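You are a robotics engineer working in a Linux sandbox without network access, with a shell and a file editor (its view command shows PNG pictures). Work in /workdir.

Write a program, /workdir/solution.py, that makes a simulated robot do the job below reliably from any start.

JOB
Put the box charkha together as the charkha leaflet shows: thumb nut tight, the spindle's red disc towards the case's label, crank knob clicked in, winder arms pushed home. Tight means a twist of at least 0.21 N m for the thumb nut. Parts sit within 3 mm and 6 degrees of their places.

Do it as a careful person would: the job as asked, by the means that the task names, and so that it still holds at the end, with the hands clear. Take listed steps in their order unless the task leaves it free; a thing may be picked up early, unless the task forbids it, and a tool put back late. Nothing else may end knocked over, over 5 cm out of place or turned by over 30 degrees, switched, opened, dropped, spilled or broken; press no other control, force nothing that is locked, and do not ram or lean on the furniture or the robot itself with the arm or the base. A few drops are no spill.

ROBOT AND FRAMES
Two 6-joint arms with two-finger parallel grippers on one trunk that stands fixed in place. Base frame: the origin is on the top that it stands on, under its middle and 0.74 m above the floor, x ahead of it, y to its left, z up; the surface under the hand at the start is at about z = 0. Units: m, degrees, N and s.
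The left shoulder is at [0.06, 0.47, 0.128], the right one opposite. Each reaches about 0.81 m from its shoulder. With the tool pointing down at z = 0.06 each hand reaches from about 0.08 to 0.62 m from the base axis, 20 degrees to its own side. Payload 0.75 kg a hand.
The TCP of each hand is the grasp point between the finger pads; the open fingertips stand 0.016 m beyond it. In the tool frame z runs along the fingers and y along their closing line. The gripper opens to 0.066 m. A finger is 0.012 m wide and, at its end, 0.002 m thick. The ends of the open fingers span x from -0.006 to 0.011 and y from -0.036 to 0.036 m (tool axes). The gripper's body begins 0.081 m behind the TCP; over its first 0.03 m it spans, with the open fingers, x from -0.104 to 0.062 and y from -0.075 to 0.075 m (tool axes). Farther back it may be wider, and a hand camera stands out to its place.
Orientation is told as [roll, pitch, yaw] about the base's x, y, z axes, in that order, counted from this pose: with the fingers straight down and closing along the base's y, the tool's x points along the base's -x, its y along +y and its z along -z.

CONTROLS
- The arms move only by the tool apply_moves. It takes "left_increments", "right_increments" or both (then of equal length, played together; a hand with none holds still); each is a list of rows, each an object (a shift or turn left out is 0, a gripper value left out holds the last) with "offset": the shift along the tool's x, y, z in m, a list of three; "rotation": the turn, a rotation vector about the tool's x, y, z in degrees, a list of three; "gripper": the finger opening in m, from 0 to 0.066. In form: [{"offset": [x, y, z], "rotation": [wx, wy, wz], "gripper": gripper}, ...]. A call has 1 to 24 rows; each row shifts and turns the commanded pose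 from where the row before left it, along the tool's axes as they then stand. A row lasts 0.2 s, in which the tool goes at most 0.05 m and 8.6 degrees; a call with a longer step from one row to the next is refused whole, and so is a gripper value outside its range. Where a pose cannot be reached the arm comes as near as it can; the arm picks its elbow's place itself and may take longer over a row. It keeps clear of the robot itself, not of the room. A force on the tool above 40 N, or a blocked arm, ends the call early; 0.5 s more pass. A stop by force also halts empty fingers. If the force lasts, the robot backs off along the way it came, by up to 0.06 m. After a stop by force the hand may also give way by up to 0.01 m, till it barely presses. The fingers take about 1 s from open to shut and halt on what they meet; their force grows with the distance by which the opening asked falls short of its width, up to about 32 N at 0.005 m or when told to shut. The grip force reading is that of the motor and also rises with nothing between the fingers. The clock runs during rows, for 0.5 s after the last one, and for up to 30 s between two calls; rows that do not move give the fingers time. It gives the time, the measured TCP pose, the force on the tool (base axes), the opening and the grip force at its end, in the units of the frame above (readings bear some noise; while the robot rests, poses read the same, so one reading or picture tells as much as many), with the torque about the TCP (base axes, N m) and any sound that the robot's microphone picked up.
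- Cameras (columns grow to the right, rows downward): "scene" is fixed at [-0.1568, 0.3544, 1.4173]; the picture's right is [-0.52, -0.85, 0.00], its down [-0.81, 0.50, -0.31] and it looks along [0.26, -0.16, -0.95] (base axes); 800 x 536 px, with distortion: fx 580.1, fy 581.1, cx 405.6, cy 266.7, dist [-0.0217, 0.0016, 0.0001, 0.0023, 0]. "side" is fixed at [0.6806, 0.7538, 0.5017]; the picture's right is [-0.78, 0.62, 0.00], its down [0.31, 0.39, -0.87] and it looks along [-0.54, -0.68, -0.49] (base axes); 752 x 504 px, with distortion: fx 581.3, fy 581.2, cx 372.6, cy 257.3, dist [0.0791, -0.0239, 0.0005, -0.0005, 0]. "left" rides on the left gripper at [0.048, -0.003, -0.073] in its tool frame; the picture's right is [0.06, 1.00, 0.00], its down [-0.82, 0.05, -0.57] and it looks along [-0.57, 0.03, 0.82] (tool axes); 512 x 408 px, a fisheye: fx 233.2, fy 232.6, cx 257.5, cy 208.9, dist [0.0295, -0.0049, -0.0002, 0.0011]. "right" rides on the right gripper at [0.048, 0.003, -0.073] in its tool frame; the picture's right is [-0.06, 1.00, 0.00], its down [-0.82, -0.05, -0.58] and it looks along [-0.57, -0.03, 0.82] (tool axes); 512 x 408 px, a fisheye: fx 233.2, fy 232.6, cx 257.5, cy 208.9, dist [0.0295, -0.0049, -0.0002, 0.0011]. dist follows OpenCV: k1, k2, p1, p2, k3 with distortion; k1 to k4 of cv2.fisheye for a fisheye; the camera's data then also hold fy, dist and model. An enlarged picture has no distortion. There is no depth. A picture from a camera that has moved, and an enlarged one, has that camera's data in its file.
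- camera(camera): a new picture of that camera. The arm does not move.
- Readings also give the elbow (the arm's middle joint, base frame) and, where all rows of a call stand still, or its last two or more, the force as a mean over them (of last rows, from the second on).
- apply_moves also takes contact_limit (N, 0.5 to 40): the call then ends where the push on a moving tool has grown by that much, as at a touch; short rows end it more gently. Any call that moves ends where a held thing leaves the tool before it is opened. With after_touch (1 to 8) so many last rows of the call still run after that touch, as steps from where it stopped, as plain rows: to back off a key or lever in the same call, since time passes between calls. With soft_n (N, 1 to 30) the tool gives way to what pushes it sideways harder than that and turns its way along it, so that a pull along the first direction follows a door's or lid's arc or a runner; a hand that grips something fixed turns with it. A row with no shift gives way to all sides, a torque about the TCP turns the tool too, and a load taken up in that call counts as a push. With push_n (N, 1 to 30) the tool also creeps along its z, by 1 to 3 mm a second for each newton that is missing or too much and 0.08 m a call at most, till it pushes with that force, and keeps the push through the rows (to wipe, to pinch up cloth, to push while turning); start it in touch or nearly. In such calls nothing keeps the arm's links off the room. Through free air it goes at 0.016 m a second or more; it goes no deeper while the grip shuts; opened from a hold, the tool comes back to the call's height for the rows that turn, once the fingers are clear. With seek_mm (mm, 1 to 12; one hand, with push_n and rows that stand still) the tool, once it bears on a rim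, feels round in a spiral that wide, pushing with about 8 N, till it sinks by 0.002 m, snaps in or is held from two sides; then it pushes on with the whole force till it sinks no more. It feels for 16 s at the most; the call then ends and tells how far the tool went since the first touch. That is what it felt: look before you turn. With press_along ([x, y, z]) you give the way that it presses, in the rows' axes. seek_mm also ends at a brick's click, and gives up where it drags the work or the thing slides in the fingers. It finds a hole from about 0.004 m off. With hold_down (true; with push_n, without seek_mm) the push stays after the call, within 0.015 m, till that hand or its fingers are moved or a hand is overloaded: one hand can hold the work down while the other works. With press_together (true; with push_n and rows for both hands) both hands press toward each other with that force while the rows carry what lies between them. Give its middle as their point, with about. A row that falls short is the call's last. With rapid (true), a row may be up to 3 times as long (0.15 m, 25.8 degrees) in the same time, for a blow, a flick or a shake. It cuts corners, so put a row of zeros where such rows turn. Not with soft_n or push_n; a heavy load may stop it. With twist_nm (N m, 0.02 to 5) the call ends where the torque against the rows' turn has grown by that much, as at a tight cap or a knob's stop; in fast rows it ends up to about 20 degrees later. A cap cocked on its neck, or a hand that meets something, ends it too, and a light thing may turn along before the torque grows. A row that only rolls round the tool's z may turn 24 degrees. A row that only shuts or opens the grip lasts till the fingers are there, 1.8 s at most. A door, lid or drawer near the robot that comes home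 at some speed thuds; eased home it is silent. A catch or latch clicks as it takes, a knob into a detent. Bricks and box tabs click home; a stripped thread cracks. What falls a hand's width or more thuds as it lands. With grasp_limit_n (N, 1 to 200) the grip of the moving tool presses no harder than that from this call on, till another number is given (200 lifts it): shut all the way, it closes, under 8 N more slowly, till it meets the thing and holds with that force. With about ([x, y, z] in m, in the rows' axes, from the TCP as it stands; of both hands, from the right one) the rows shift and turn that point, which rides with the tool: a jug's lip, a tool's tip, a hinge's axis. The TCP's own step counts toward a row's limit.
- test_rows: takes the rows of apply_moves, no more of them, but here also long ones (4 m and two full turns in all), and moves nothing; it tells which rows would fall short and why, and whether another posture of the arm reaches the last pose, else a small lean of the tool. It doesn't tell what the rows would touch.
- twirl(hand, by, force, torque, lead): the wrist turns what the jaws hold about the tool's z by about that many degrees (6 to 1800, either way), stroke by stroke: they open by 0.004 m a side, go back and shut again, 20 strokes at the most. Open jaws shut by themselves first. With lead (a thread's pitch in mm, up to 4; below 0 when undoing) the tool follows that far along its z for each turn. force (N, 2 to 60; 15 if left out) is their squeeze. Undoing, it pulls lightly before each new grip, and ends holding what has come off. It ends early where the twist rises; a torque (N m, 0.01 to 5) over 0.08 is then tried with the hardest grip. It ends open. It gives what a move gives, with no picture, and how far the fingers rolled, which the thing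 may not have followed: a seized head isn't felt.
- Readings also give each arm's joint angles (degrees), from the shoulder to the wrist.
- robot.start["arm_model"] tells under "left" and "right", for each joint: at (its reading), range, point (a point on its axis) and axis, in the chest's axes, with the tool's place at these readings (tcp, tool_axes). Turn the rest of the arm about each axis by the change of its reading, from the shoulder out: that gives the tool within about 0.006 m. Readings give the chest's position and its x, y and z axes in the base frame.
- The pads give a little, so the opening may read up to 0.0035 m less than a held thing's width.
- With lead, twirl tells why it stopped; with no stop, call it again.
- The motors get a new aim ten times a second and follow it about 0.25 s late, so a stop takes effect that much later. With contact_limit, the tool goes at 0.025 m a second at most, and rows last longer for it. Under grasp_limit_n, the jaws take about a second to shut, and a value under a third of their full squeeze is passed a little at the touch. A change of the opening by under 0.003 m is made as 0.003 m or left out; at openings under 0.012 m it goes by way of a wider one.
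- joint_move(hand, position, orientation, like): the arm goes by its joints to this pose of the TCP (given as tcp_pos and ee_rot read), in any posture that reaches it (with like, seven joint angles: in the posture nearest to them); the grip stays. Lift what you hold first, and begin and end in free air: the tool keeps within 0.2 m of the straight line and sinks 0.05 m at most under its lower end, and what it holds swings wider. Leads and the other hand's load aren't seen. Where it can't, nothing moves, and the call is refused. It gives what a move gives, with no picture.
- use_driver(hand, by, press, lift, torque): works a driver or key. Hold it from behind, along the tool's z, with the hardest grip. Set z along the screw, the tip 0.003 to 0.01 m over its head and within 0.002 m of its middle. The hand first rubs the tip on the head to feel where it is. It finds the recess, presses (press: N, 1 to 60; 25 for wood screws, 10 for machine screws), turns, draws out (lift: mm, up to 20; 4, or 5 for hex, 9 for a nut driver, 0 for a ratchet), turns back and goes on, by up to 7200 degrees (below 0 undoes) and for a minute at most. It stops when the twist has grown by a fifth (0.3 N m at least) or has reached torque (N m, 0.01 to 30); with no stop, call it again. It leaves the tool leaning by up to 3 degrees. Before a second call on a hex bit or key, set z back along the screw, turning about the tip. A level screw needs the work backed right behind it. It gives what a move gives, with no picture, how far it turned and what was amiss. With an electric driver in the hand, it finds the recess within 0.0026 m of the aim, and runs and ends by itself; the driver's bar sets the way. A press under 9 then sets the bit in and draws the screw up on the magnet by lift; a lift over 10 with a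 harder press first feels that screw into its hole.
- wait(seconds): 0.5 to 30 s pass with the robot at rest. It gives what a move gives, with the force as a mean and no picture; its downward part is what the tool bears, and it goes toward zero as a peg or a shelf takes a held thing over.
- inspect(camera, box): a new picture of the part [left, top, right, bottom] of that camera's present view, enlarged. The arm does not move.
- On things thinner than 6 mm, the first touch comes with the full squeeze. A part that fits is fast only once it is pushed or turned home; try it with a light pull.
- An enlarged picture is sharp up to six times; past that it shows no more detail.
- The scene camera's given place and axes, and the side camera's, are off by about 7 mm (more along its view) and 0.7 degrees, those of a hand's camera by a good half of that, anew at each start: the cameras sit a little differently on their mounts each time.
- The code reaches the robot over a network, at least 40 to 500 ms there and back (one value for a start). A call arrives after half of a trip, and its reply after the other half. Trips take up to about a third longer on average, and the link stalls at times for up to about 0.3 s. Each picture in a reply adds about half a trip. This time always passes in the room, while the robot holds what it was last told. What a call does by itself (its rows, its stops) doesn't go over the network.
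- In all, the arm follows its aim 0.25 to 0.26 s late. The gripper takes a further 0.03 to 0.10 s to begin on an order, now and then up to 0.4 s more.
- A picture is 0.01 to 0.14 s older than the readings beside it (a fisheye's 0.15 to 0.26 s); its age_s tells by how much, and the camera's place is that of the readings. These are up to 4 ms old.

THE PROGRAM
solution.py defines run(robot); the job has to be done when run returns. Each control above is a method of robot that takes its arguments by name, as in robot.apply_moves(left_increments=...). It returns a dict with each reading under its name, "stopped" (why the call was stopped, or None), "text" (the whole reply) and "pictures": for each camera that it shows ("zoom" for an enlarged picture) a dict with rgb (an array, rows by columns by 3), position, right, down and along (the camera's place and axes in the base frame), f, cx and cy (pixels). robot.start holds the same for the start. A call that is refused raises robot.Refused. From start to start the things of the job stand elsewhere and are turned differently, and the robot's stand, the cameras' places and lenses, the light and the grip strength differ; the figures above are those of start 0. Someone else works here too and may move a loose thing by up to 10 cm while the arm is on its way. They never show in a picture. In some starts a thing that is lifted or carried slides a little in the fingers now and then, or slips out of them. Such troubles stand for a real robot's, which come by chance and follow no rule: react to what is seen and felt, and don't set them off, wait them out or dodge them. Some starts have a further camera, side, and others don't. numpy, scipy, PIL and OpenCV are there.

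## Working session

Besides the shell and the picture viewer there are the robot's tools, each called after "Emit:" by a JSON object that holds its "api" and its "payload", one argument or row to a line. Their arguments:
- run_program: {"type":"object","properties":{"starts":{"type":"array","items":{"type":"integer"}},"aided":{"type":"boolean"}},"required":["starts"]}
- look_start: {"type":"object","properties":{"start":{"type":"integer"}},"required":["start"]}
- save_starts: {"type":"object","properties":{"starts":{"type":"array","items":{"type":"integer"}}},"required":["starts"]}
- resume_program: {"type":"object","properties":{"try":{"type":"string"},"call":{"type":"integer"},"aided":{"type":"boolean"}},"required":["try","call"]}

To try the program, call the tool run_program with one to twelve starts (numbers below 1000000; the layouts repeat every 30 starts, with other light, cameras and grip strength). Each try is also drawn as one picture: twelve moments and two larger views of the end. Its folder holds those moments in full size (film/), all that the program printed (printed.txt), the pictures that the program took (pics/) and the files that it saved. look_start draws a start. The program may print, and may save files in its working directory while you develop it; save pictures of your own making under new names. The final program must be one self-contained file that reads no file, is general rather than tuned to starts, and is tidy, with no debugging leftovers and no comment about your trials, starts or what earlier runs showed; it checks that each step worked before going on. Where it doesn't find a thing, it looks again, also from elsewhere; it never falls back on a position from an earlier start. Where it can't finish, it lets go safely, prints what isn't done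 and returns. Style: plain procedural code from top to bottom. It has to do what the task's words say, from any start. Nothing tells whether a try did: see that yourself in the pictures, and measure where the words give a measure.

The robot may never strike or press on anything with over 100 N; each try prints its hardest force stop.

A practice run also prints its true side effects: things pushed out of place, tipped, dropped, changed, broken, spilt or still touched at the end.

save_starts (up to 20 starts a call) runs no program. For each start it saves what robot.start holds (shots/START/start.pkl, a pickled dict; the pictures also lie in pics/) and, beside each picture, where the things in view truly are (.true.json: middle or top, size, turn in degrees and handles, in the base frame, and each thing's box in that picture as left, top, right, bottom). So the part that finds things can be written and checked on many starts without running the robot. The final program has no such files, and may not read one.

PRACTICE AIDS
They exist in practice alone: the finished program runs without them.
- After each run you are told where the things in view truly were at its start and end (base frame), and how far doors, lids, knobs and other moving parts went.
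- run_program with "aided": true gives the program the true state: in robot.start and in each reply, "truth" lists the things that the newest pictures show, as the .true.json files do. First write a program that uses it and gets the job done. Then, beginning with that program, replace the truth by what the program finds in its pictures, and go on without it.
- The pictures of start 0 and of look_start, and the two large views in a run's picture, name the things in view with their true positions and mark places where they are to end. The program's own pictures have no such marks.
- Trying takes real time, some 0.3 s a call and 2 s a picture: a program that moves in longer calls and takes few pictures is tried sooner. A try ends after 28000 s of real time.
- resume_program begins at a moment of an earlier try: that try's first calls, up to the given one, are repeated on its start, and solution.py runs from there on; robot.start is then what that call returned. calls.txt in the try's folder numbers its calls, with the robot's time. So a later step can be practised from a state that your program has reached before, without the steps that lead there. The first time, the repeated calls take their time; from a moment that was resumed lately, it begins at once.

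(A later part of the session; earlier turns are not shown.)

```bash
cd /workdir; cat src/n_*.py src/l_*.py
```

```text
# ---------------------------------------------------------------- the steps of the leaflet

NUT_AIM, NUT_LEAST = 0.32, 0.25
STRAIGHT = np.eye(3)


def seats_for(kind):
    """Where the leaflet has the parts of a kind."""
    case = the("case")
    if kind == "spindle holder":
        return [seat(case, STRAIGHT, (STUD_X - HOLDER_HOLE, 0, FLOOR), STUD_TOP - FLOOR, tip=(HOLDER_HOLE, 0, 0))]
    if kind == "thumb nut":
        return [seat(case, STRAIGHT, (STUD_X, 0, FLOOR + 12), STUD_TOP - FLOOR - 12)]
    if kind == "spindle":
        return [seat(the("spindle holder"), rot_x(np.pi / 2), (NOTCH_X, 0, 35.3), 17)]
    if kind == "brass bush":
        return [seat(case, STRAIGHT, (x, 0, FLOOR), top - FLOOR) for x, top in ((TALL_X, TALL_TOP), (SHORT_X, SHORT_TOP))]
    if kind == "small wheel":
        return [seat(case, STRAIGHT, (TALL_X, 0, FLOOR + 12), TALL_TOP - FLOOR - 12)]
    if kind == "large wheel":
        return [seat(case, rot_z(-50 * DEG), (SHORT_X, 0, FLOOR + 12), SHORT_TOP - FLOOR - 12, keep_turn=3)]
    if kind == "crank knob":
        return [seat(the("large wheel"), STRAIGHT, (CRANK_X, 0, DISC_TOP - 10), 10)]
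    if kind == "winder hub":
        return [seat(case, STRAIGHT, (TALL_X, 0, FLOOR + 52), TALL_TOP - FLOOR - 52)]
    return [seat(the("winder hub"), R, R @ (51.7, 0, SOCKET_Z - 6), 17.3, R[:, 0], (-44, 0, 6))
            for R in (rot_z(k * np.pi / 2) for k in range(4))]


def free_seats(kind):
    taken = [t["seat"]["local"][:3, 3] for t in of_kind(kind) if t["fitted"]]
    return [s for s in seats_for(kind) if all(norm(s["local"][:3, 3] - p) > 0.02 for p in taken)]


def look_for_hole():
    wheel = the("large wheel")
    middle, seen = wheel["pose"][:3, 3], False
    for arm, distance in ((arm, distance) for arm in nearest_arms(middle) for distance in (0.2, 0.26)):
        if look_at(arm, middle, distance):
            rest(arm)
            view = close_up(arm, "large wheel", wheel["pose"])
            score, M = fit_part(wheel, wheel["pose"], [view], (3, 3, 1), (0.3, 0.3, 0.1))
            if score > SURE:
                seen = True
                relocate(wheel, M)
                if find_hole(wheel, view):
                    return
            elif not wheel["fitted"]:
                break
    if not seen and not wheel["fitted"]:
        forget(wheel)
    if not seen or wheel["fitted"]:
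        raise Trouble("the large wheel and its hole are not to be seen")


def begun(kind):
    """A part that stands straight on its seat but is not home yet, if there is one."""
    for thing in of_kind(kind):
        if "seat" in thing and not thing["fitted"] and thing["tries"] < 2:
            off = inv(on_base(thing["seat"])["pose"]) @ thing["pose"]
            if norm(off[:2, 3]) < 2.5 * MM and off[2, 3] < 8 * MM and tilt_of(off) < 6 * DEG:
                thing["tries"] += 1
                return thing


def fit_one(kind):
    """Fit one part of this kind and see that it sits."""
    thing = begun(kind) if kind in ("thumb nut", "crank knob") else None
    if thing and kind == "crank knob":
        return check_seated(finish_knob(thing), thing)
    if thing:
        arm, M, s = finish_nut(thing)
    else:
        if kind in ("large wheel", "crank knob"):
            look_for_hole()
        arm = fetch(kind, free_seats(kind))
        mark("fetched " + kind)  #DBG
        thing = arm["held"]
        M, s = slip_on(arm, free_seats(kind))
    try:
        {"thumb nut": screw_home, "crank knob": click_home, "winder arm": push_home}.get(kind, slide_home)(arm, M, s)
    except Trouble as trouble:
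        report(trouble)
    let_go(arm)
    check_seated(arm, thing)
    mark("fitted " + kind)  #DBG


def report(trouble):
    print("Mishap:", trouble)
    note("TROUBLE", trouble); mark("trouble")  #DBG


def complete(kind):
    """Fit all parts of a kind, setting things right and trying again after a mishap."""
    mishaps = 0
    while free_seats(kind):
        try:
            clear_hands()
            if the("case").get("doubted"):
                find_case_again()
            if kind in missing_kinds():
                hunt(kind)
            fit_one(kind)
        except Trouble as trouble:
            mishaps += 1
            if mishaps > 6 + KIT[kind]:
                raise
            report(trouble)


def all_still_sit():
    """Look once more at the parts that later steps could have shifted."""
    for kind in ("spindle", "crank knob", "winder arm"):
        middle = apply(the(kind)["seat"]["base"]["pose"], (0, 0, 30 * MM))
        for thing in of_kind(kind):
            try:
                for view in look_down(middle, 0.2):
                    check_seated(arms[view["arm"]], thing)
            except Trouble as trouble:
                report(trouble)
    return not any(free_seats(kind) for kind in ORDER)


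def leave():
    """Put down what is held and take both hands out of the way."""
    for step in (clear_hands, clear_hands, *[lambda arm=arm: park(arm) for arm in arms.values() if not arm["parked"]]):
        try:
            step()
        except Trouble as trouble:
            report(trouble)


ORDER = ["spindle holder", "thumb nut", "spindle", "brass bush", "small wheel", "large wheel", "crank knob",
         "winder hub", "winder arm"]


def run(robot):
    set_up_arms(robot)
    try:
        survey()
        mark("surveyed")  #DBG
        for _ in range(3):
            for kind in ORDER:
                complete(kind)
            if all_still_sit():
                break
    except Trouble as trouble:
        report(trouble)
    leave()
    left = [kind for kind in ORDER if sum(t["fitted"] for t in of_kind(kind)) < KIT[kind]]
    print("Not done: " + ", ".join(left) if left else "The charkha is put together.")


# ---------------------------------------------------------------- taking and putting down

PINCH = np.array([2, 0, 10]) * MM


def above(M, height, way=UP):
    return shift(*way * height) @ M


def place_of(thing):
    """Where a part is, on the table or in a hand."""
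    for arm in arms.values():
        if arm["held"] is thing:
            return tool_pose(arm) @ thing["grip"]
    return thing["pose"]


def close_up(arm, kind, M, margin=16):
    return take_picture(arm, apply(M, skin_of(kind)), margin)


def look_closely(arm, thing):
    """Measure anew where a part lies, and whether it lies end for end. It is forgotten if it is not there."""
    kind, M = thing["kind"], thing["pose"]
    rest(arm)
    view = close_up(arm, kind, M, 22)
    lean = 0.3 if any(M[2, :3] @ stance[2, :3] > 0.999 for stance in stances(kind)) or "seat" in thing else 2
    fits = []
    for turn in (0,) if kind in ROUND and abs(M[2, 2]) > 0.9 else (0, np.pi):
        start = about(apply(M, middle_of(kind)), rot_z(turn)) @ M
        spread = loose(kind, start, np.array([3, 3, 1.5]) * MM, np.array([lean, lean, 3]) * DEG)
        seen, score, _ = fit(MODELS[kind], start, [view], spread, solids(thing))
        fits.append((score - 0.03 * turn, seen))
    score, seen = max(fits, key=lambda f: f[0])
    note("  look", kind, [round(f[0], 2) for f in fits], (seen - M)[:3, 3] / MM, M[:3, :3] @ rotvec(inv(M) @ seen) / DEG)  #DBG
    record("look", kind, M, seen, score, [view], spread)  #DBG
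    if score < SURE:
        forget(thing)
        raise Trouble("the %s is not where it was" % kind)
    thing["pose"] = seen


def holding(arm):
    """Whether the fingers stand as far apart as the held part is wide."""
    width = arm["held"]["width"]
    return max(0.3 * width, width - 6) < arm["width"] < width + 4


def check_hold(arm):
    if not holding(arm):
        raise Trouble("the %s is not held as it should be" % arm["held"]["kind"])


def measure_grip(arm, doubt, views=()):
    """Fit the held part in the pictures, to see how it sits in the fingers; it may have slid or swung there."""
    thing = arm["held"]
    kind, tool, K = thing["kind"], tool_pose(arm), inv(thing["grip"])
    views = [*views, close_up(arm, kind, place_of(thing), 22)]
    R, shifts, turns = K[:3, :3], np.array([1.5, 0.6, 1.2]) * MM, np.array([0.6, 2.5, 1.2]) * DEG
    spread = np.block([[R * shifts, np.cross(apply(K, PINCH), R.T).T * turns], [0 * R, R * turns]])
    seen, score, _ = fit(MODELS[kind], place_of(thing), views, doubt * spread, solids())
    sag = tool[2, :3] * (-1, 0, -1)
    for swings in ((0, -9, 9), (-18, 18, -28, 28, -40, 40)):
        if score > thing.get("grip score", 0.75) - 0.07 and (doubt < 1 or len(swings) > 3):
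            break
        for swing, slid in ((swing, slid) for swing in swings for slid in (0, 5 * MM)):
            start = tool @ shift(*sag * slid) @ about(PINCH, rot_y(swing * DEG)) @ thing["grip"]
            M, better, _ = fit(MODELS[kind], start, views, 1.5 * spread, solids())
            if better > score + 0.04:
                seen, score, _ = fit(MODELS[kind], M, views, 0.7 * spread, solids())
    moved = inv(tool) @ seen @ K
    note("  grip", kind, score, (apply(moved, PINCH) - PINCH) / MM, rotvec(moved) / DEG, "w", arm["width"])  #DBG
    record("grip", kind, place_of(thing), seen, score, views, spread)  #DBG
    if score > SURE - 0.05:
        thing["grip"], thing["grip score"] = inv(tool) @ seen, score
    return score > SURE - 0.05


def rise(arm):
    M = tool_pose(arm)
    q = raised(arm, M, M[2, 3] + 35 * MM)
    if q is not None:
        follow(arm, spaced(arm, arm["q"], q, 6 * MM))
        renew_command(arm)


def let_go(arm):
    """Open the fingers and draw the hand straight up."""
    thing = arm["held"]
    thing["pose"] = place_of(thing)
    arm["held"] = None
    set_fingers(arm, opening_for(thing["width"]))
    rise(arm)


def come_down(arm, thing, M):
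    """Bring the tool to the pose M on a part, measuring the part on the way. Returns what the tool misses it by."""
    planned = thing["pose"]
    travel(arm, above(M, 40 * MM))
    look_closely(arm, thing)
    if norm(rotvec(inv(planned) @ thing["pose"])) > 20 * DEG:
        raise Trouble("the %s is turned" % thing["kind"])
    M = thing["pose"] @ inv(planned) @ M
    settle(arm, above(M, 18 * MM), -UP, 1.2 * MM)
    move(arm, M, 4 * MM, above(M, 18 * MM))
    return (inv(M) @ tool_pose(arm))[:3, 3]


def grasp(arm, thing, hold, M):
    thing["failed"].append(id(hold))
    arm["opening"] = opening_for(hold["width"])
    off = come_down(arm, thing, M)
    note("  at grasp", off / MM)  #DBG
    if norm(off) > 5 * MM:
        raise Trouble("the fingers do not get down to the %s" % thing["kind"])
    set_fingers(arm, 0)
    thing.update(grip=shift(0, off[1], 0) @ inv(tool_pose(arm)) @ thing["pose"], width=hold["width"])
    thing.pop("grip score", None)
    arm["held"] = thing
    if not holding(arm):
        let_go(arm)
        raise Trouble("the fingers miss the %s" % thing["kind"])


def lift(arm):
    """Draw the held part off the table, or off the seat that it has begun to go on."""
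    thing = arm["held"]
    s = on_base(thing["seat"]) if "seat" in thing else spot(thing["pose"])
    out_by = (place_of(thing) - s["pose"])[:3, 3] @ s["out"]
    move(arm, above(tool_pose(arm), max(0, s["stroke"] + 20 * MM - out_by), s["out"]), 8 * MM)
    thing.pop("seat", None)
    rest(arm)


def reach_with_load(arm, spots):
    """The tool's pose, and the spot, for putting down what the hand holds."""
    thing = arm["held"]
    _, M, s = best_reach(arm, thing, site(thing, spots, -1 * MM))
    if M is None:
        raise Trouble("the %s sits badly in the fingers" % thing["kind"])
    return M, s


def set_down(arm, M, where):
    """Put the held part down at a spot, for which the tool's pose is M."""
    thing = arm["held"]
    travel(arm, above(M, 22 * MM))
    rest(arm)
    if arm["width"] < EMPTY:
        raise Trouble("the %s has slipped out" % thing["kind"])
    measure_grip(arm, 1)
    if norm(rotvec(inv(M) @ where["pose"] @ inv(thing["grip"]))) < 12 * DEG:
        M = where["pose"] @ inv(thing["grip"])
    M = above(M, lowest(MODELS[thing["kind"]], where["pose"]) - lowest(MODELS[thing["kind"]], M @ thing["grip"]))
    settle(arm, above(M, 10 * MM), -UP, 2 * MM)
    move(arm, above(M, -3 * MM), 3 * MM, above(M, 10 * MM))
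    note("  set down", (tool_pose(arm) - M)[:3, 3] / MM)  #DBG
    let_go(arm)
    thing["pose"] = shift(*(thing["pose"] - where["pose"])[:2, 3], 0) @ where["pose"]
    look_closely(arm, thing)


def put_aside(arm):
    """Set the held part down in a free place: in its usual stance if that can be done, else as it hangs."""
    thing = arm["held"]
    kind, places, now = thing["kind"], stopovers(thing, arm, arm), place_of(thing)
    hanging = shift(*-now[:2, 3], -lowest(MODELS[kind], now)) @ now
    for stance in [*sorted(stances(kind), key=lambda stance: -like_usual(kind, stance)), hanging]:
        _, M, where = best_reach(arm, thing, site(thing, rests(kind, places, stance), -1 * MM))
        if M is not None:
            return set_down(arm, M, where)
    raise Trouble("there is no place to put the %s down" % kind)


def clear_hands():
    """After a mishap, see to it that both hands are empty."""
    for arm in arms.values():
        thing = arm["held"]
        if thing:
            rest(arm)
            if arm["width"] < EMPTY:
                thing["pose"], arm["held"] = place_of(thing), None
                forget(thing)
            else:
                if "seat" in thing:
                    lift(arm)
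                put_aside(arm)


def fetch(kind, seats):
    """Get a part of this kind into a hand that can fit it, setting it down on the way if need be."""
    for _ in range(5):
        thing = min((t for t in of_kind(kind) if not t["fitted"]),
                    key=lambda t: ("seat" not in t, t["tries"], -round(t["pose"][2, 3], 2)))
        thing["tries"] += 1
        arm, hold, M, stopover = plan_carry(thing, seats)
        grasp(arm, thing, hold, M)
        lift(arm)
        check_hold(arm)
        measure_grip(arm, 1)
        thing.update(tries=0, failed=[])
        if stopover is None:
            return arm
        set_down(arm, *reach_with_load(arm, [stopover]))
    raise Trouble("the %s does not get into the right hand" % kind)
```

```bash
cd /workdir; cat src/k_*.py src/j_*.py
```

```text
# ---------------------------------------------------------------- choosing grasps

ACROSS, ALONG, ENDS = (0, 1, 0), (1, 0, 0), (0, 0, 1)
# Where a part may be pinched: the point, the closing line, the width, and whether it can be fitted held so.
GRIPS = {
    "spindle holder": [((20, 0, 7), ACROSS, 58, True), ((-8, 0, 7), ACROSS, 58, False),
                       ((NOTCH_X, 25, 27), ALONG, 22, False), ((NOTCH_X, -25, 27), ALONG, 22, False)],
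    "thumb nut": [((0, 0, 12), ACROSS, 27.7, True)],
    "spindle": [((0, 0, 8), ACROSS, 13.5, True)],
    "brass bush": [((0, 0, 7), ACROSS, 18, True)],
    "small wheel": [((0, 0, 34), ACROSS, 30.4, True)],
    "large wheel": [((0, 0, 22), ACROSS, 30.6, True)],
    "crank knob": [((0, 0, 30), ACROSS, 17.8, True), ((0, 0, 20.5), ENDS, 41, False)],
    "winder hub": [((0, 0, 28), ACROSS, 50, True)],
    "winder arm": [((14, 0, 7), ACROSS, 12.2, True), ((-25, 0, 7), ACROSS, 12.2, False),
                   *[((37, 0, 23), (np.cos(a), np.sin(a), 0), 8, False) for a in np.arange(6) * np.pi / 6]],
}
REGRASP_COST = 1.2


def opening_for(width):
    return min(OPEN, round(width + 13))


@lru_cache(None)
def holds(kind):
    """The ways to hold a part: each grip from all sides and at several depths, as the part's pose in the tool."""
    found, pad_x = [], 0 if kind == "thumb nut" else 2
    for point, line, width, fits in GRIPS[kind]:
        for angle in np.arange(48 if line != ENDS else 1) * 7.5 * DEG:
            z = rot(np.multiply(line, angle)) @ (-UP if line != ENDS else ALONG)
            for y in (np.array(line, float), -np.array(line, float))[:1 if kind in ROUND and line != ENDS else 2]:
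                R = np.c_[np.cross(y, z), y, z]
                for depth in (8, 5.5, 3.5, 1.5):
                    tool = pose(R, (point - R @ (pad_x, 0, 16 - depth)) * MM)
                    if gap_to(gripper(opening_for(width)), tool, skin_of(kind), 5 * MM) > 1.4 * MM:
                        found.append({"grip": inv(tool), "width": width, "cost": 0.06 * (8 - depth) + 0.3 * (not fits),
                                      "fits": fits and (kind != "thumb nut" or angle == 0)})
    return found


def spins(kind):
    count = 24 if kind in ROUND else 4 if kind == "winder hub" else 1
    return [upright((0, 0, 0), k * 2 * np.pi / count) for k in range(count)]


def squared(kind, M):
    """The pose of a round part that lies on its side, rolled so that its y is level."""
    if kind not in ROUND or abs(M[2, 2]) > 0.9:
        return M
    return M @ upright((0, 0, 0), np.arctan2(M[2, 1], M[2, 0]))


def strain(q, M):
    """How awkward a pose of the tool is: leaning, stretched or near a joint's end."""
    near_end = np.clip(3 - np.minimum(q - LOWEST, HIGHEST - q) / LEEWAY, 0, 3)
    return (np.arccos(min(1, -M[2, 2])) / (42 * DEG)) ** 2 + 0.12 * (near_end ** 2).sum() + 0.02 * abs(q[5])


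def robot_allows(arm, M, width):
    """Near the robot's own base and mast, ask it whether it would let the tool get there."""
    if norm(M[:2, 3] - arm["shoulder"][:2]) > 0.2 and norm(M[:2, 3]) > 0.14:
        return True
    way = [*np.linspace(arm["command"], aim(arm, shift(0.1, 0, 0.12) @ M), 7), aim(arm, shift(0, 0, 0.06) @ M), aim(arm, M)]
    poses = [links(arm, q)[2] for q in way]
    rows = [{"offset": s[:3].tolist(), "rotation": np.degrees(s[3:]).tolist(), "gripper": opening_for(width) * MM}
            for s in (untwist(inv(A) @ B) for A, B in zip(poses, poses[1:]))]
    return "%d (" % len(rows) not in arm["robot"].test_rows(**{arm["name"] + "_increments": rows})["text"]


def spot(M, out=UP, stroke=0.0):
    """A pose at which a part is taken or let go, and the way along which it is freed from there."""
    return {"pose": M, "out": out, "stroke": stroke}


def seat(base, R, p, stroke, way=UP, tip=(0, 0, 0), **more):
    """A spot given in mm in the frame of the thing that takes the part; tip is where the part meets it first."""
    return on_base({"base": base, "local": pose(R, np.multiply(p, MM)), "way": np.array(way, float),
                    "stroke": stroke * MM, "tip": np.multiply(tip, MM), **more})


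def on_base(s):
    """The seat, where its base is now believed to be."""
    M = s["base"]["pose"]
    return dict(s, pose=M @ s["local"], out=M[:3, :3] @ s["way"])


def site(thing, spots, least=3 * MM):
    """Spots for a part, in all the turns that look the same, with what stands round them."""
    kind, points = thing["kind"], obstacles(thing)
    near = np.any([(np.abs(points - s["pose"][:3, 3]) < 0.33).all(1) for s in spots], 0)
    options = [dict(s, pose=squared(kind, s["pose"]) @ S, spin=rotvec(S)[2], foot=lowest(MODELS[kind], s["pose"]))
               for s in spots for S in spins(kind)]
    return {"options": options, "points": points[near], "least": least, "known": {}}


def best_reach(arm, hold, place):
    """The easiest clear way to have that hold on the part at that site: (cost, the tool's pose, the spot)."""
    key = arm["name"], hold["grip"].tobytes()
    if key not in place["known"]:
        options, g, least = [], opening_for(hold["width"]), place["least"]
        tool, spare = inv(hold["grip"]), 1 if least > 2 * MM else 0.6
        for s in place["options"]:
            M = s["pose"] @ tool
            if M[2, 2] < -0.25 and abs(M[2, 1]) < 0.15 and in_range(aim(arm, M), spare):
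                free = shift(*s["out"] * (s["stroke"] + 15 * MM)) @ M
                q = aim(arm, free)
                if in_range(q, 0.8 * spare) and in_range(aim(arm, shift(0, 0, 25 * MM) @ free), 0.5 * spare):
                    options.append((strain(q, M) + s.get("keep_turn", 0) * abs(s["spin"]), len(options), M, q, s))
        best = (np.inf, None, None)
        for cost, _, M, q, s in sorted(options):
            if cost < best[0] and lowest(gripper(g), M) > s["foot"] + min(0.9 * MM, least):
                gap = arm_gap(arm, aim(arm, M), g, place["points"])
                gap = min(gap, arm_gap(arm, q, g, place["points"])) if gap > least else gap
                cost += 0.6 * max(0, 1 - gap / (7 * MM)) ** 2
                if gap > least and cost < best[0]:
                    best = (cost, M, s)
        place["known"][key] = best
    return place["known"][key]


def reachable(options, place):
    """Those of the (cost, arm, hold) that can be had at a site, with its cost added, the best first."""
    found = [(cost + best_reach(arm, hold, place)[0], arm, hold) for cost, arm, hold in options]
    return sorted((f for f in found if f[0] < np.inf), key=lambda f: f[0])


def cheapest(options, place, limit=np.inf):
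    """The first of these alone, if it costs less than the limit."""
    best = (limit, None, None)
    for cost, arm, hold in options:
        if cost < best[0]:
            best = min(best, (cost + best_reach(arm, hold, place)[0], arm, hold), key=lambda b: b[0])
    return best


def free_places(thing):
    """Places on the cloth or in the case where a part can be set down, each with the room round it."""
    case, kind = the("case")["pose"], thing["kind"]
    radius = norm((skin_of(kind) - middle_of(kind))[:, :2 + (kind in ("spindle", "crank knob"))], axis=1).max()
    points = obstacles(thing)
    inside = (np.abs(apply(inv(case), points)[:, :2]) < (0.182, 0.072)).all(1) & (points[:, 2] < (FLOOR + 1) * MM)
    places = [np.array([x, y, 0]) for x in np.arange(0.14, 0.5, 0.02) for y in np.arange(-0.3, 0.42, 0.02)]
    places = [p for p in places if (np.abs(apply(inv(case), p)[:2]) > (0.19, 0.08)).any()]
    places += [apply(case, np.array([x, y, FLOOR]) * MM) for x in range(-70, 180, 15) for y in range(-45, 46, 15)]
    room = cKDTree(points[~inside][:, :2]).query(np.array(places)[:, :2])[0] - radius
    return [(p, r) for p, r in zip(places, room) if r > 12 * MM]


def stopovers(thing, first, second):
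    """A few places, well apart, where one arm can set a part down for the other or for itself."""
    def awkward(place):
        p, room = place
        return (max(abs(norm(p - arm["shoulder"]) - 0.4) for arm in (first, second)) + 2 * max(0, 0.04 - room)
                + max(0, 0.22 - p[0]) + 0.1 * norm(p - thing["pose"][:3, 3]) + 2 * p[2])

    chosen = []
    for p, _ in sorted(free_places(thing), key=awkward):
        if len(chosen) < 6 and all(norm(p - c) > 0.05 for c in chosen):
            chosen.append(p)
    return chosen


def rests(kind, places, stance):
    """Spots at these places for a part in one stance, turned every way."""
    turns = 1 if kind in ROUND and abs(stance[2, 2]) > 0.999 else 12
    return [spot(upright(p, k * 30 * DEG) @ stance) for p in places for k in range(turns)]


def like_usual(kind, M):
    """How near a part at M is to its usual stance, from -1 to 1."""
    return M[2, :3] @ stances(kind)[0][2, :3]


def ways_to_take(thing, every):
    """The holds that can be had on a part where it is, and its site; with less room to spare if need be."""
    s = on_base(thing["seat"]) if "seat" in thing else spot(None)
    for least in (3 * MM, 0, -4 * MM):
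        here = site(thing, [spot(thing["pose"], s["out"], s["stroke"])], least)
        usable = sorted(((cost + 2 * thing["failed"].count(id(hold)), arm, hold)
                         for cost, arm, hold in reachable(every, here)), key=lambda u: u[0])[:150]
        usable = [u for u in usable if robot_allows(u[1], best_reach(*u[1:], here)[1], u[2]["width"])]
        if usable:
            return usable, here
    raise Trouble("no hand can take the %s" % thing["kind"])


def plan_carry(thing, seats):
    """How to take a part for one of its seats: (arm, hold, tool pose, a spot to take it anew from or None)."""
    kind, goal = thing["kind"], site(thing, seats)
    every = [(hold["cost"], arm, hold) for hold in holds(kind) for arm in arms.values()]
    finishing = reachable([e for e in every if e[2]["fits"]], goal)
    if not finishing:
        goal = site(thing, seats, 0)
        finishing = reachable([e for e in every if e[2]["fits"]], goal)
    if not finishing:
        raise Trouble("no hand can get the %s to its seat" % kind)
    usable, here = ways_to_take(thing, every)
    best = (*cheapest([u for u in usable if u[2]["fits"]], goal), None)
    floor = usable[0][0] + finishing[0][0] + REGRASP_COST
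    pairs = [(a, b) for a in arms.values() for b in arms.values()
             if any(u[1] is a for u in usable) and any(f[1] is b for f in finishing)]
    places = [(rank, tuple(p)) for pair in pairs if best[0] > floor for rank, p in enumerate(stopovers(thing, *pair))]
    for rank, p in sorted(places):
        for rest_spot in rests(kind, [p], stances(kind)[0]):
            if best[0] > floor + 0.3 * rank:
                between = site(thing, [rest_spot])
                second = cheapest(finishing, between, best[0] - usable[0][0] - REGRASP_COST)
                first = second[1] and cheapest(usable, between, best[0] - second[0] - REGRASP_COST)
                if first and first[1]:
                    best = (first[0] + second[0] + REGRASP_COST, *first[1:], best_reach(*first[1:], between)[2])
    for stance in sorted(stances(kind), key=lambda stance: -like_usual(kind, stance)):
        if best[1] is None and like_usual(kind, stance) > like_usual(kind, thing["pose"]) - 0.1:
            between = site(thing, rests(kind, stopovers(thing, usable[0][1], usable[0][1]), stance))
            first = cheapest(usable, between)
            best = (*first, first[1] and best_reach(*first[1:], between)[2])
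    cost, arm, hold, stopover = best
    if arm is None:
        raise Trouble("no grasp gets the %s to its place" % kind)
    note("plan", kind, cost, arm["name"], "goal" if stopover is None else stopover["pose"][:3, 3], "width", hold["width"], "depth", hold["cost"], "least", here["least"] / MM, "tilt", tilt_of(best_reach(arm, hold, here)[1] @ pose(DOWN)) / DEG)  #DBG
    return arm, hold, best_reach(arm, hold, here)[1], stopover
# ---------------------------------------------------------------- the first look round

KIT = {"spindle holder": 1, "thumb nut": 1, "spindle": 1, "brass bush": 2, "small wheel": 1, "large wheel": 1,
       "crank knob": 1, "winder hub": 1, "winder arm": 4, "spindle rest": 1, "knob block": 1}


def missing_kinds():
    return [kind for kind, count in KIT.items() if len(of_kind(kind)) < count]


def adopt(found, least):
    """Take the best finds for the parts of the kit that are not known yet."""
    for score, kind, M in found:
        if score > least and kind in missing_kinds():
            note("found", kind, score, M[:3, 3], tilt_of(M) / DEG)  #DBG
            add_thing(kind, M)
            strangers = the("strangers")
            apart = cKDTree(apply(M, skin_of(kind))[:, :2]).query(strangers["points"][:, :2])[0]
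            strangers["points"] = strangers["points"][(apart > 25 * MM) | (strangers["points"][:, 2] > 0.07)]


def recognise(views, least, any_stance=False):
    """Add the missing parts that these views show. The spindle may lie on its rest either way round."""
    adopt(find_parts(views, missing_kinds(), any_stance), least)
    for M in [rest["pose"] for rest in of_kind("spindle rest") if not of_kind("spindle")]:
        score, M = max((confirm("spindle", M @ pose(rot_z(a)) @ ON_REST, views) for a in (0, np.pi)), key=lambda f: f[0])
        adopt([(score, "spindle", M)], SURE)


def look_at_fingers(arm):
    """Calibrate the camera's mount against whatever lies below, moving on if the fingers do not stand out."""
    for x, y in ((0.22, 0.25), (0.3, 0.15), (0.3, 0.35)):
        travel(arm, pose(DOWN, (x, y * np.sign(arm["shoulder"][1]), 0.2)))
        views = []
        for g in (20, OPEN):
            set_fingers(arm, g)
            tips = np.array([(0, s * (g / 2 + 12), z) for s in (1, -1) for z in (-10, 16)]) * MM
            views += [take_picture(arm), take_picture(arm, apply(tool_pose(arm), tips))]
        if fit_mount(arm, views) > 0.5:
            return
    raise Trouble("the %s camera does not show the fingers clearly" % arm["name"])


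def sweep(arm, spots, distance, yaws=(0,)):
    views = [look_at(arm, np.array([x, y, 0]), distance, yaws=yaws) for x, y in spots]
    return [view for view in views if view]


def calibrate(case, views, doubts):
    for doubt in doubts:
        for arm in arms.values():
            arm["sightings"] = []
        for view in views:
            sight_case(aimed(view), case, doubt)
        calibrate_both(case)
    for view in views:
        aimed(view)


def survey():
    """Look the table over with both hands: find the case, calibrate by it, then find the parts."""
    things.clear()
    add_thing("mast", np.eye(4))
    for arm in arms.values():
        add_thing("arm base", shift(*arm["shoulder"][:2], 0))
    strangers = add_thing("strangers", np.eye(4), points=map_strangers([]))
    views, across = [], (0.04, 0.2, 0.36, 0.52)
    for arm, (out, back) in ((arms["right"], (-0.3, -0.08)), (arms["left"], (0.4, 0.16))):
        look_at_fingers(arm)
        seen = sweep(arm, [(x, out) for x in across] + [(x, back) for x in across[::-1]], 0.33)
        learn_cloth(arm, seen)
        views += seen
    M = guess_case(views)
    if M is None:
        views += sweep(arms["left"], [(x, y) for y in (0.28, 0.04) for x in (0.15, 0.35)], 0.36)
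        M = guess_case(views)
    if M is None:
        raise Trouble("the case is not to be seen")
    case = add_thing("case", M)
    calibrate(case, views, (5, 1.5))
    for arm in (arms["left"], arms["right"]):
        spot = case["pose"][:2, 3] + (0, 0.07 * np.sign(arm["shoulder"][1]))
        for yaw in (-90, 90):
            views += sweep(arm, [spot], 0.25, (yaw, 0.7 * yaw))
    calibrate(case, views, (2,))
    case["pose"] = max((case["pose"], case["pose"] @ upright((0, 0, 0), np.pi)), key=lambda M: sum(
        fit(case_fittings(), M, [view], about_camera(view, M, MM, 0.2 * DEG), [(bulk(MODELS["case"]), M)])[1]
        for view in best_views(views, "case", M, 8)))
    calibrate(case, views, (0.8,))
    note("case", case["pose"][:2, 3], heading(case["pose"][:, 0]) / DEG, *[np.r_[a["errors"][:6] / DEG, a["errors"][6:] / MM] for a in arms.values()])  #DBG
    for least in (0.68, 0.56):
        recognise(views, least)
    strangers["points"] = map_strangers(views)
    return views




def look_down(spot, distance, **more):
    """A picture of a spot from above, by whichever hand gets there, in a list."""
    for arm in nearest_arms(spot):
        arm["opening"] = OPEN
        view = look_at(arm, spot, distance, **more)
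        if view:
            return [view]
    return []


def find_case_again():
    case = the("case")
    views = [view for y in (-0.1, 0.1) for view in look_down(case["pose"][:3, 3] + (0, y, 0), 0.34)]
    guess = guess_case(views)
    starts = [case["pose"]] if guess is None else [case["pose"], guess, guess @ upright((0, 0, 0), np.pi)]
    fits = [fit(MODELS["case"], M, views, loose("case", M, np.array([6, 6, 1]) * MM, np.array([0.1, 0.1, 2]) * DEG))
            for M in starts if M[:3, 0] @ case["pose"][:3, 0] > 0]
    M, score, _ = max(fits, key=lambda f: f[1])
    note("case again", [f[1] for f in fits], M[:3, 3] - case["pose"][:3, 3])  #DBG
    if score < SURE - 0.1:
        raise Trouble("the case is not to be seen")
    relocate(case, M)
    case["doubted"] = False


def hunt(kind):
    """Look for a missing part: where it was last, then round there, then over the whole table."""
    hint = last_seen.get(kind, the("case")["pose"][:3, 3]) * (1, 1, 0)
    rounds = [[hint + (0, y, 0) for y in (-0.04, 0.04)], hint + circle(110, 0, n=4) * MM]
    rounds += [[np.array([x, y, 0]) for x in (0.06, 0.22, 0.38, 0.54)] for y in sorted(
        (-0.42, -0.24, -0.06, 0.12, 0.3, 0.48, 0.62), key=lambda y: abs(y - hint[1]))]
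    views = []
    for rest in of_kind("spindle rest") if kind == "spindle" else ():
        forget(rest)
    for spots in rounds:
        views = views[-4:] + [view for spot in spots for view in look_down(spot, 0.26)]
        recognise(views, 0.6, any_stance=True)
        if kind not in missing_kinds():
            return
    raise Trouble("the %s is not to be found" % kind)
```

```bash
cd /workdir; cat src/e_*.py src/f_*.py src/g_*.py src/h_*.py
```

```text
# ---------------------------------------------------------------- the arms

DOWN = np.diag([-1.0, 1.0, -1.0])
UPPER_ARM, FOREARM, HAND = np.array([0.05955, 0, 0.3]), 0.3, 0.1997
LOWEST = np.radians([-76, -100, 19, -165, 10, -173])
HIGHEST = np.radians([76, 69, 172, 165, 124, 173])
LEEWAY = np.radians([2, 2, 11, 5, 3, 6])
OPEN, EMPTY = 66, 1.5

arms = {}
sounds = []


class Trouble(Exception):
    """An attempt at a step did not work out."""


def links(arm, q):
    """The elbow, the wrist and the tool's pose for the joint angles q."""
    R = rot_z(q[0]) @ rot_y(q[1])
    elbow = arm["shoulder"] + R @ UPPER_ARM
    R = R @ rot_y(q[2])
    wrist = elbow + R[:, 2] * FOREARM
    R = R @ rot_z(q[3]) @ rot_y(q[4]) @ rot_z(q[5])
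    return elbow, wrist, pose(R, wrist + R[:, 2] * HAND)


def joint_angles(arm, M):
    w = M[:3, 3] - M[:3, 2] * HAND - arm["shoulder"]
    d, upper, crank = norm(w), norm(UPPER_ARM), np.arctan2(UPPER_ARM[0], UPPER_ARM[2])
    bend = np.arccos(max(-1, min(1, (d * d - upper ** 2 - FOREARM ** 2) / (2 * upper * FOREARM))))
    lean = np.arctan2(np.hypot(w[0], w[1]), w[2]) - np.arctan2(FOREARM * np.sin(bend), upper + FOREARM * np.cos(bend))
    W = (rot_z(heading(w)) @ rot_y(lean + bend)).T @ M[:3, :3]
    return np.array([heading(w), lean - crank, bend + crank, np.arctan2(W[1, 2], W[0, 2]),
                     np.arccos(max(-1, min(1, W[2, 2]))), np.arctan2(W[2, 1], -W[2, 0])])


def tool_pose(arm, q=None):
    """Where the tool truly is when the joints read q, by the arm's calibration."""
    return shift(*arm["errors"][6:]) @ links(arm, (arm["q"] if q is None else q) + arm["errors"][:6])[2]


def aim(arm, M):
    """The joint readings at which the tool truly is at M."""
    return joint_angles(arm, shift(*-arm["errors"][6:]) @ M) - arm["errors"][:6]


def in_range(q, spare=0.0):
    return bool((q > LOWEST + spare * LEEWAY).all() and (q < HIGHEST - spare * LEEWAY).all())


def droop(q):
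    """How far each joint's command lies from the middle of the band in which its friction holds it."""
    return np.radians([0, -0.6 - np.sin(q[1] + 0.2), -0.48 * np.sin(q[1] + q[2]), 0, 0, 0])


def friction(q):
    """How far each joint trails its command while it turns."""
    return np.radians([0.33, 0.55 + 0.3 * abs(np.sin(q[1] + 0.2)), 0.42, 0.14, 0.18, 0.28])


def take_readings(reply):
    for name, arm in arms.items():
        R = Rotation.from_euler("xyz", reply[name + "_ee_rot"], degrees=True).as_matrix()
        arm["q"] = joint_angles(arm, pose(R @ DOWN, reply[name + "_tcp_pos"]))
        arm["width"] = reply[name + "_grip_width"] / MM
        arm["force"], arm["torque"] = np.array(reply[name + "_contact_force"]), np.array(reply[name + "_ft_torque"])
    sounds.extend(line for line in reply.get("text", "").split("\n") if line.startswith("heard"))
    return reply


def set_up_arms(robot):
    arms.clear()
    for name in ("left", "right"):
        shoulder = np.add(robot.start["arm_model"][name]["point"][1], robot.start["chest position"])
        arms[name] = {"name": name, "robot": robot, "shoulder": shoulder, "errors": np.zeros(9), "trim": np.zeros(6),
                      "opening": OPEN, "held": None, "parked": False, "sightings": []}
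    take_readings(robot.start)
    for name, arm in arms.items():
        arm["lens"] = dict(robot.start["pictures"][name])
        arm["mount"], arm["rays"] = inv(tool_pose(arm)) @ camera_pose(arm["lens"]), pixel_rays(arm["lens"])
        lose_command(arm)


def lose_command(arm):
    """After a stop the commanded pose is the measured one, but only roughly so."""
    arm["command"], arm["exact"] = arm["q"], False


def renew_command(arm):
    """In free air, set the commanded pose anew if it is known only roughly."""
    if arm["exact"]:
        return
    q = np.clip(arm["q"] + droop(arm["q"]), LOWEST, HIGHEST)
    M = links(arm, q)[2]
    try:
        take_readings(arm["robot"].joint_move(
            hand=arm["name"], position=M[:3, 3].tolist(),
            orientation=Rotation.from_matrix(M[:3, :3] @ DOWN).as_euler("xyz", degrees=True).tolist()))
        arm["command"], arm["exact"] = q, True
    except arm["robot"].Refused:
        pass


def play(arm, commands, **options):
    """Take the commanded joint angles through these values, a row each or more. Returns the last reply."""
    rows, last = [], arm["command"]
    for command in commands:
        count = 1
        while True:
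            poses = [links(arm, q)[2] for q in np.linspace(last, command, count + 1)]
            steps = [untwist(inv(A) @ B) for A, B in zip(poses, poses[1:])]
            if all(norm(s[:3]) < 0.045 and norm(s[3:]) < 8.4 * DEG for s in steps):
                break
            count += 1 + count // 8
        rows += [{"offset": s[:3].tolist(), "rotation": np.degrees(s[3:]).tolist()} for s in steps]
        last = command
    if arm["opening"] != arm.get("told"):
        rows[len(rows) > 1]["gripper"] = arm["opening"] * MM
        arm["told"] = arm["opening"]
    for k in range(0, len(rows), 24):
        reply = take_readings(arm["robot"].apply_moves(**{arm["name"] + "_increments": rows[k:k + 24]}, **options))
        if reply["stopped"] or "out of reach" in reply["text"]:
            lose_command(arm)
            note("cut short", arm["name"], reply["stopped"], [t for t in reply["text"].split("\n") if "reach" in t])  #DBG
            reply["stopped"] = reply["stopped"] or "out of reach"
            return reply
    arm["command"] = last
    if "push_n" in options:
        lose_command(arm)
    return reply


def follow(arm, path, **options):
    """Lead the joints along a path of readings, allowing for their droop and friction."""
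    commands = []
    for before, q in zip([arm["q"], *path], path):
        step = q - before
        way = np.clip(step / (0.06 * np.abs(step).max() + 1e-9), -1, 1)
        commands.append(q + droop(q) + arm["trim"] + way * friction(q))
    return play(arm, commands + commands[-1:], **options)


def slide(arm, goal, step=0.02, start=None, **options):
    """Move the tool in a straight line."""
    start = tool_pose(arm) if start is None else start
    way, turn = goal[:3, 3] - start[:3, 3], rotvec(inv(start) @ goal)
    count = int(max(norm(way) / step, norm(turn) / (8 * DEG))) + 1
    path = [aim(arm, pose(start[:3, :3] @ rot(turn * s), start[:3, 3] + way * s))
            for s in np.arange(1, count + 1) / count]
    if not all(in_range(q) for q in path):
        raise Trouble("a straight move is out of reach")
    return follow(arm, path, **options)


def move(arm, goal, step=0.02, start=None):
    """The same, where nothing should be in the way."""
    stopped = slide(arm, goal, step, start)["stopped"]
    if stopped:
        raise Trouble("the %s hand was stopped (%s)" % (arm["name"], stopped))


def approach(arm, goal, way, beyond=0.0):
    """Draw back, then run up to the goal along way, and so far past it, with every joint turning one way."""
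    q = aim(arm, goal)
    run_up = aim(arm, shift(*-way * 10 * MM) @ goal) - q
    run_up = np.where(np.abs(run_up) < 0.5 * DEG, np.where(run_up < 0, -0.5, 0.5) * DEG, run_up)
    path = [q + run_up * s for s in (1, 1, 0.7, 0.4, 0.15, 0)]
    path += [aim(arm, shift(*way * d) @ goal) for d in np.linspace(0, beyond, 1 + int(beyond / (2 * MM)))[1:]]
    if not all(in_range(q) for q in path):
        raise Trouble("the place is out of reach")
    stopped = follow(arm, path)["stopped"]
    if stopped:
        raise Trouble("the %s hand was stopped (%s)" % (arm["name"], stopped))


def settle(arm, goal, way, tolerance):
    """Approach the goal again and again, trimming the command, until the joints' friction leaves the tool in line."""
    q = aim(arm, goal)
    for attempt in range(3):
        approach(arm, goal, way)
        off = tool_pose(arm)[:3, 3] - goal[:3, 3]
        aside, turned = norm(off - way * (off @ way)), norm(rotvec(inv(goal) @ tool_pose(arm)))
        note("    settle", off / MM, turned / DEG, (arm["q"] - q) / DEG)  #DBG
        arm["trim"] = np.clip(arm["trim"] + (q - arm["q"]) / (attempt + 2), -2 * DEG, 2 * DEG)
        if max(aside, 0.07 * turned, abs(off @ way) / 2) < tolerance:
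            return


def roll(arm, angle, pace=22 * DEG, **options):
    """Turn the wrist alone. Returns why it was stopped, or None."""
    count = int(abs(angle) / pace) + 1
    rows = [{"rotation": [0, 0, float(angle / count / DEG)]}] * count
    reply = take_readings(arm["robot"].apply_moves(**{arm["name"] + "_increments": rows}, **options))
    arm["command"] = arm["command"] + angle * np.eye(6)[5]
    if reply["stopped"]:
        lose_command(arm)
    return reply["stopped"]


def rest(arm, seconds=0.5):
    return take_readings(arm["robot"].wait(seconds=seconds))


def set_fingers(arm, width, slack=True):
    """Open or shut the fingers; with the arm slack, it does not spring when they let go."""
    arm["opening"] = width
    return play(arm, [arm["q"] + droop(arm["q"]) if slack and arm["exact"] else arm["command"]] * 2)


# ---------------------------------------------------------------- keeping clear of things

things = []
last_seen = {}


def add_thing(kind, M, **more):
    things.append({"kind": kind, "pose": M, "fitted": False, "tries": 0, "failed": [], **more})
    return things[-1]


def of_kind(kind):
    return [t for t in things if t["kind"] == kind]


def the(kind):
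    return of_kind(kind)[0]


def forget(thing):
    last_seen[thing["kind"]] = apply(thing["pose"], middle_of(thing["kind"]))
    things[:] = [t for t in things if t is not thing]


def relocate(thing, M):
    """Set a thing's pose, and take along all that sits on it."""
    change = M @ inv(thing["pose"])
    for other in things:
        if "seat" in other and other["seat"]["base"] is thing:
            relocate(other, change @ other["pose"])
    thing["pose"] = M


def in_hand(thing):
    return any(arm["held"] is thing for arm in arms.values())


def obstacles(*but):
    """Surface points of all that stands on the table."""
    return np.vstack([apply(t["pose"], t["points"] if "points" in t else skin_of(t["kind"])) for t in things
                      if not in_hand(t) and not any(t is b for b in but)]).astype(np.float32)


def gap_to(model, M, points, most=0.03):
    """How far a model at M keeps from the points, up to most."""
    points = points[(np.abs(points - M[:3, 3]) < 0.27).all(1)]
    local, gap = (points - M[:3, 3]) @ M[:3, :3], most
    for c in model["cells"]:
        near = local[(np.abs(local - c["middle"]) < c["radius"] + most).all(1)]
        if len(near):
            gap = min(gap, (near @ c["planes"][:, :3].T - c["planes"][:, 3]).max(1).min())
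    return gap


def lowest(model, M):
    return min((c["corners"] @ M[2, :3]).min() for c in model["cells"]) + M[2, 3]


def arm_gap(arm, q, opening, points, load=None):
    """How far the hand, with its load, and the forearm keep from the points, the table and the upper arm."""
    elbow, wrist, _ = links(arm, q)
    M = tool_pose(arm, q)
    hand = gripper(round(opening))
    gap = min(gap_to(hand, M, points), lowest(hand, M) + 6 * MM,
              gap_to(hand, M, np.linspace(arm["shoulder"], elbow, 12), 0.07) - 0.04)
    high = points[points[:, 2] > min(elbow[2], wrist[2]) - 0.08]
    if len(high):
        along = np.clip((high - elbow) @ (wrist - elbow) / FOREARM ** 2, 0, 1)
        gap = min(gap, norm(high - elbow - along[:, None] * (wrist - elbow), axis=1).min() - 0.045)
    if load:
        model, M = MODELS[load["kind"]], M @ load["grip"]
        gap = min(gap, gap_to(model, M, points), lowest(model, M))
    return gap


def raised(arm, M, height):
    """Joint angles with the tool at that height over M, drawn towards the shoulder if it cannot reach."""
    inward = unit((arm["shoulder"] - M[:3, 3]) * (1, 1, 0))
    rise = max(0, height - M[2, 3])
    for pull in np.linspace(0, 1.2 * rise, 9):
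        q = aim(arm, shift(*(inward * pull + UP * rise)) @ M)
        if in_range(q, 0.3):
            return q


def spaced(arm, a, b, gap):
    """Joint angles on the way from a to b, with the hand moving about so far from one to the next."""
    A, B = tool_pose(arm, a), tool_pose(arm, b)
    way = norm(A[:3, 3] - B[:3, 3]) + 0.12 * np.abs(b - a)[3:].max()
    return list(np.linspace(a, b, int(way / gap) + 2)[1:])


def route(arm, goal):
    """The lowest way to the goal, up, across and down, that keeps well clear of everything."""
    points, here, end = obstacles(), tool_pose(arm), aim(arm, goal)

    def gap(q):
        return arm_gap(arm, q, max(arm["width"], arm["opening"]), points, arm["held"])

    least = min(gap(arm["q"]), gap(end), 4 * MM) - 2 * MM
    for height in (0, 0.07, 0.1, 0.13, 0.16, 0.2, 0.25, 0.31):
        first, last = raised(arm, here, height), raised(arm, goal, height)
        if first is None or last is None:
            continue
        up, down = spaced(arm, arm["q"], first, 0.02), spaced(arm, last, end, 0.02)
        if all(gap(q) > 14 * MM for q in [first, *spaced(arm, first, last, 0.015)]) and all(
                gap(q) > least for q in up + down):
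            return [*up, first, last, last, *down] if height else [end]


def travel(arm, goal):
    """Take the tool to the goal through free air."""
    for other in arms.values():
        if other is not arm and not other["parked"]:
            park(other)
    arm["parked"] = False
    go(arm, goal)


def go(arm, goal):
    path = route(arm, goal) if in_range(aim(arm, goal)) else None
    if path is None:
        raise Trouble("there is no clear way for the %s hand" % arm["name"])
    arm["trim"] = np.zeros(6)
    stopped = follow(arm, path)["stopped"]
    if stopped:
        raise Trouble("the %s hand was stopped on its way (%s)" % (arm["name"], stopped))
    renew_command(arm)


def park(arm):
    side = np.sign(arm["shoulder"][1])
    go(arm, pose(rot_z(-0.3 * side) @ DOWN, (0.3, 0.45 * side, 0.27)))
    arm["parked"] = True


# ---------------------------------------------------------------- looking

def camera_pose(picture):
    U, _, V = np.linalg.svd(np.c_[picture["right"], picture["down"], picture["along"]])
    return pose(U @ V, picture["position"])


def aimed(view):
    """The view, with the camera's pose by the arm's present calibration."""
    arm = arms[view["arm"]]
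    view["tool"] = tool_pose(arm, view["q"])
    view["pose"] = view["tool"] @ arm["mount"]
    view["hiders"] = [(model, view["tool"] @ M) for model, M in view["hand"]]
    return view


def take_picture(arm, points=None, margin=14):
    """A picture by the hand's camera; given points, an enlarged one of what lies round them."""
    if points is None:
        reply = arm["robot"].camera(camera=arm["name"])
    else:
        u = pixels(arm["lens"], apply(inv(tool_pose(arm) @ arm["mount"]), points))
        half = float(np.clip((u.max(0) - u.min(0)).max() / 2 + margin, 72, 150))
        x, y = np.clip((u.max(0) + u.min(0)) / 2, half, (512 - half, 408 - half)).tolist()
        reply = arm["robot"].inspect(camera=arm["name"], box=[x - half, y - half, x + half, y + half])
    view = dict(next(iter(reply["pictures"].values())), arm=arm["name"], q=arm["q"], width=arm["width"])
    keep(view)  #DBG
    view["hand"] = [(seen_fingers(round(arm["width"])), np.eye(4))]
    if arm["held"]:
        view["hand"].append((MODELS[arm["held"]["kind"]], arm["held"]["grip"]))
    return aimed(view)


def viewpoints(arm, target, distance, way=-UP, yaws=range(0, 360, 30)):
    """Tool poses from which the camera has a free view of the target, the likeliest first."""
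    sight = DOWN @ unit(np.array([-0.12, 0, 1]))
    ways = [way] + [rot(lean * DEG * unit(np.cross(way, (np.cos(a), np.sin(a), 0.01)))) @ way
                    for lean in (12, 24, 36, 48) for a in np.arange(8) * np.pi / 4]
    found = []
    for w in ways:
        for yaw in yaws:
            R = turn_onto(rot_z(yaw * DEG) @ sight, w) @ rot_z(yaw * DEG) @ DOWN
            M = pose(R, target - w * distance - R @ arm["mount"][:3, 3])
            q = aim(arm, M)
            if in_range(q, 1.5):
                found.append((np.arccos(min(1, w @ way)) + 0.05 * np.abs(q - arm["q"]).sum(), len(found), M, q))
    points = obstacles()
    return (M for _, _, M, q in sorted(found) if arm_gap(arm, q, OPEN, points, arm["held"]) > 20 * MM)


def nearest_arms(point):
    return sorted(arms.values(), key=lambda arm: abs(norm(arm["shoulder"] - point) - 0.38))


def look_at(arm, target, distance, **more):
    """Go and take a picture of the target, or return None if the hand cannot get there."""
    for _, M in zip(range(3), viewpoints(arm, target, distance, **more)):
        try:
            travel(arm, M)
        except Trouble:
            continue
        return take_picture(arm)


# ---------------------------------------------------------------- calibrating the arms

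BACKDROP = [(bulk(box(-900, 900, -900, 900, 300, 310, (340, 340, 340))), np.eye(4))]
ERROR_SPREAD = np.r_[np.radians([2, 2, 2, 2, 2, 2]), np.full(3, 6 * MM)]


def fit_mount(arm, views):
    """Find where the camera sits on the hand from pictures of the fingers. Returns how well they fit."""
    views = [dict(v, pose=arm["mount"], hiders=[], subject=seen_fingers(round(v["width"], 1))) for v in views]
    sigma = [4 * MM] * 3 + [0.25 * DEG] * 3
    tries = [fit(None, shift(0, 0, z * MM), views, sigma, BACKDROP) for z in (0, -4, 4)]
    M, score, _ = max(tries, key=lambda t: t[1])
    note("mount", arm["name"], untwist(M) / MM, [round(t[1], 2) for t in tries])  #DBG
    if score > 0.5:
        arm["mount"] = inv(M) @ arm["mount"]
    return score


def about_camera(view, M, shift_sigma, turn_sigma):
    """The spread of a model's pose M that comes from doubt about the camera's place and direction."""
    K = inv(M) @ view["pose"]
    R = K[:3, :3]
    return np.block([[R * shift_sigma, np.cross(K[:3, 3], R.T).T * turn_sigma], [0 * R, R * turn_sigma]])


def sight_case(view, case, doubt, others=(), zooms=()):
    """Fit the case in one view and keep the result for calibrating. Returns the fit's score."""
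    M = case["pose"]
    for k in (doubt, doubt / 3) if doubt > 1 else (doubt,):
        M, score, cov = fit(MODELS["case"], M, [view, *zooms], about_camera(view, M, 2.5 * MM * k, 0.6 * DEG * k), others)
    if score > 0.55:
        play_in_joints = about_camera(view, M, 0.6 * MM, 0.12 * DEG)
        weight = inv(np.linalg.cholesky(2 * cov + play_in_joints @ play_in_joints.T))
        arms[view["arm"]]["sightings"].append((view["q"], inv(view["tool"]) @ M, weight))
    return score


def misfits(arm, errors, case_pose):
    trial = dict(arm, errors=errors)
    out = [weight @ untwist(inv(tool_pose(trial, q) @ seen) @ case_pose) for q, seen, weight in arm["sightings"]]
    return np.concatenate([errors / ERROR_SPREAD] + [r / (1 + r @ r / 16) ** 0.4 for r in out])


def calibrate_arm(arm, case):
    """Fit the arm's joint offsets and the shift of its base to its sightings of the case."""
    arm["errors"] = least_squares(lambda e: misfits(arm, e, case["pose"]), arm["errors"], x_scale=ERROR_SPREAD,
                                  ftol=1e-4).x


def calibrate_both(case):
    """The same for both arms at once, with the place of the case free as well."""
    def case_pose(x):
        return upright((x[18], x[19], 0), x[20])

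    left, right, M = arms["left"], arms["right"], case["pose"]
    x = least_squares(lambda x: np.r_[misfits(left, x[:9], case_pose(x)), misfits(right, x[9:18], case_pose(x))],
                      np.r_[left["errors"], right["errors"], M[:2, 3], heading(M[:, 0])], ftol=1e-4).x
    left["errors"], right["errors"], case["pose"] = x[:9], x[9:18], case_pose(x)
```

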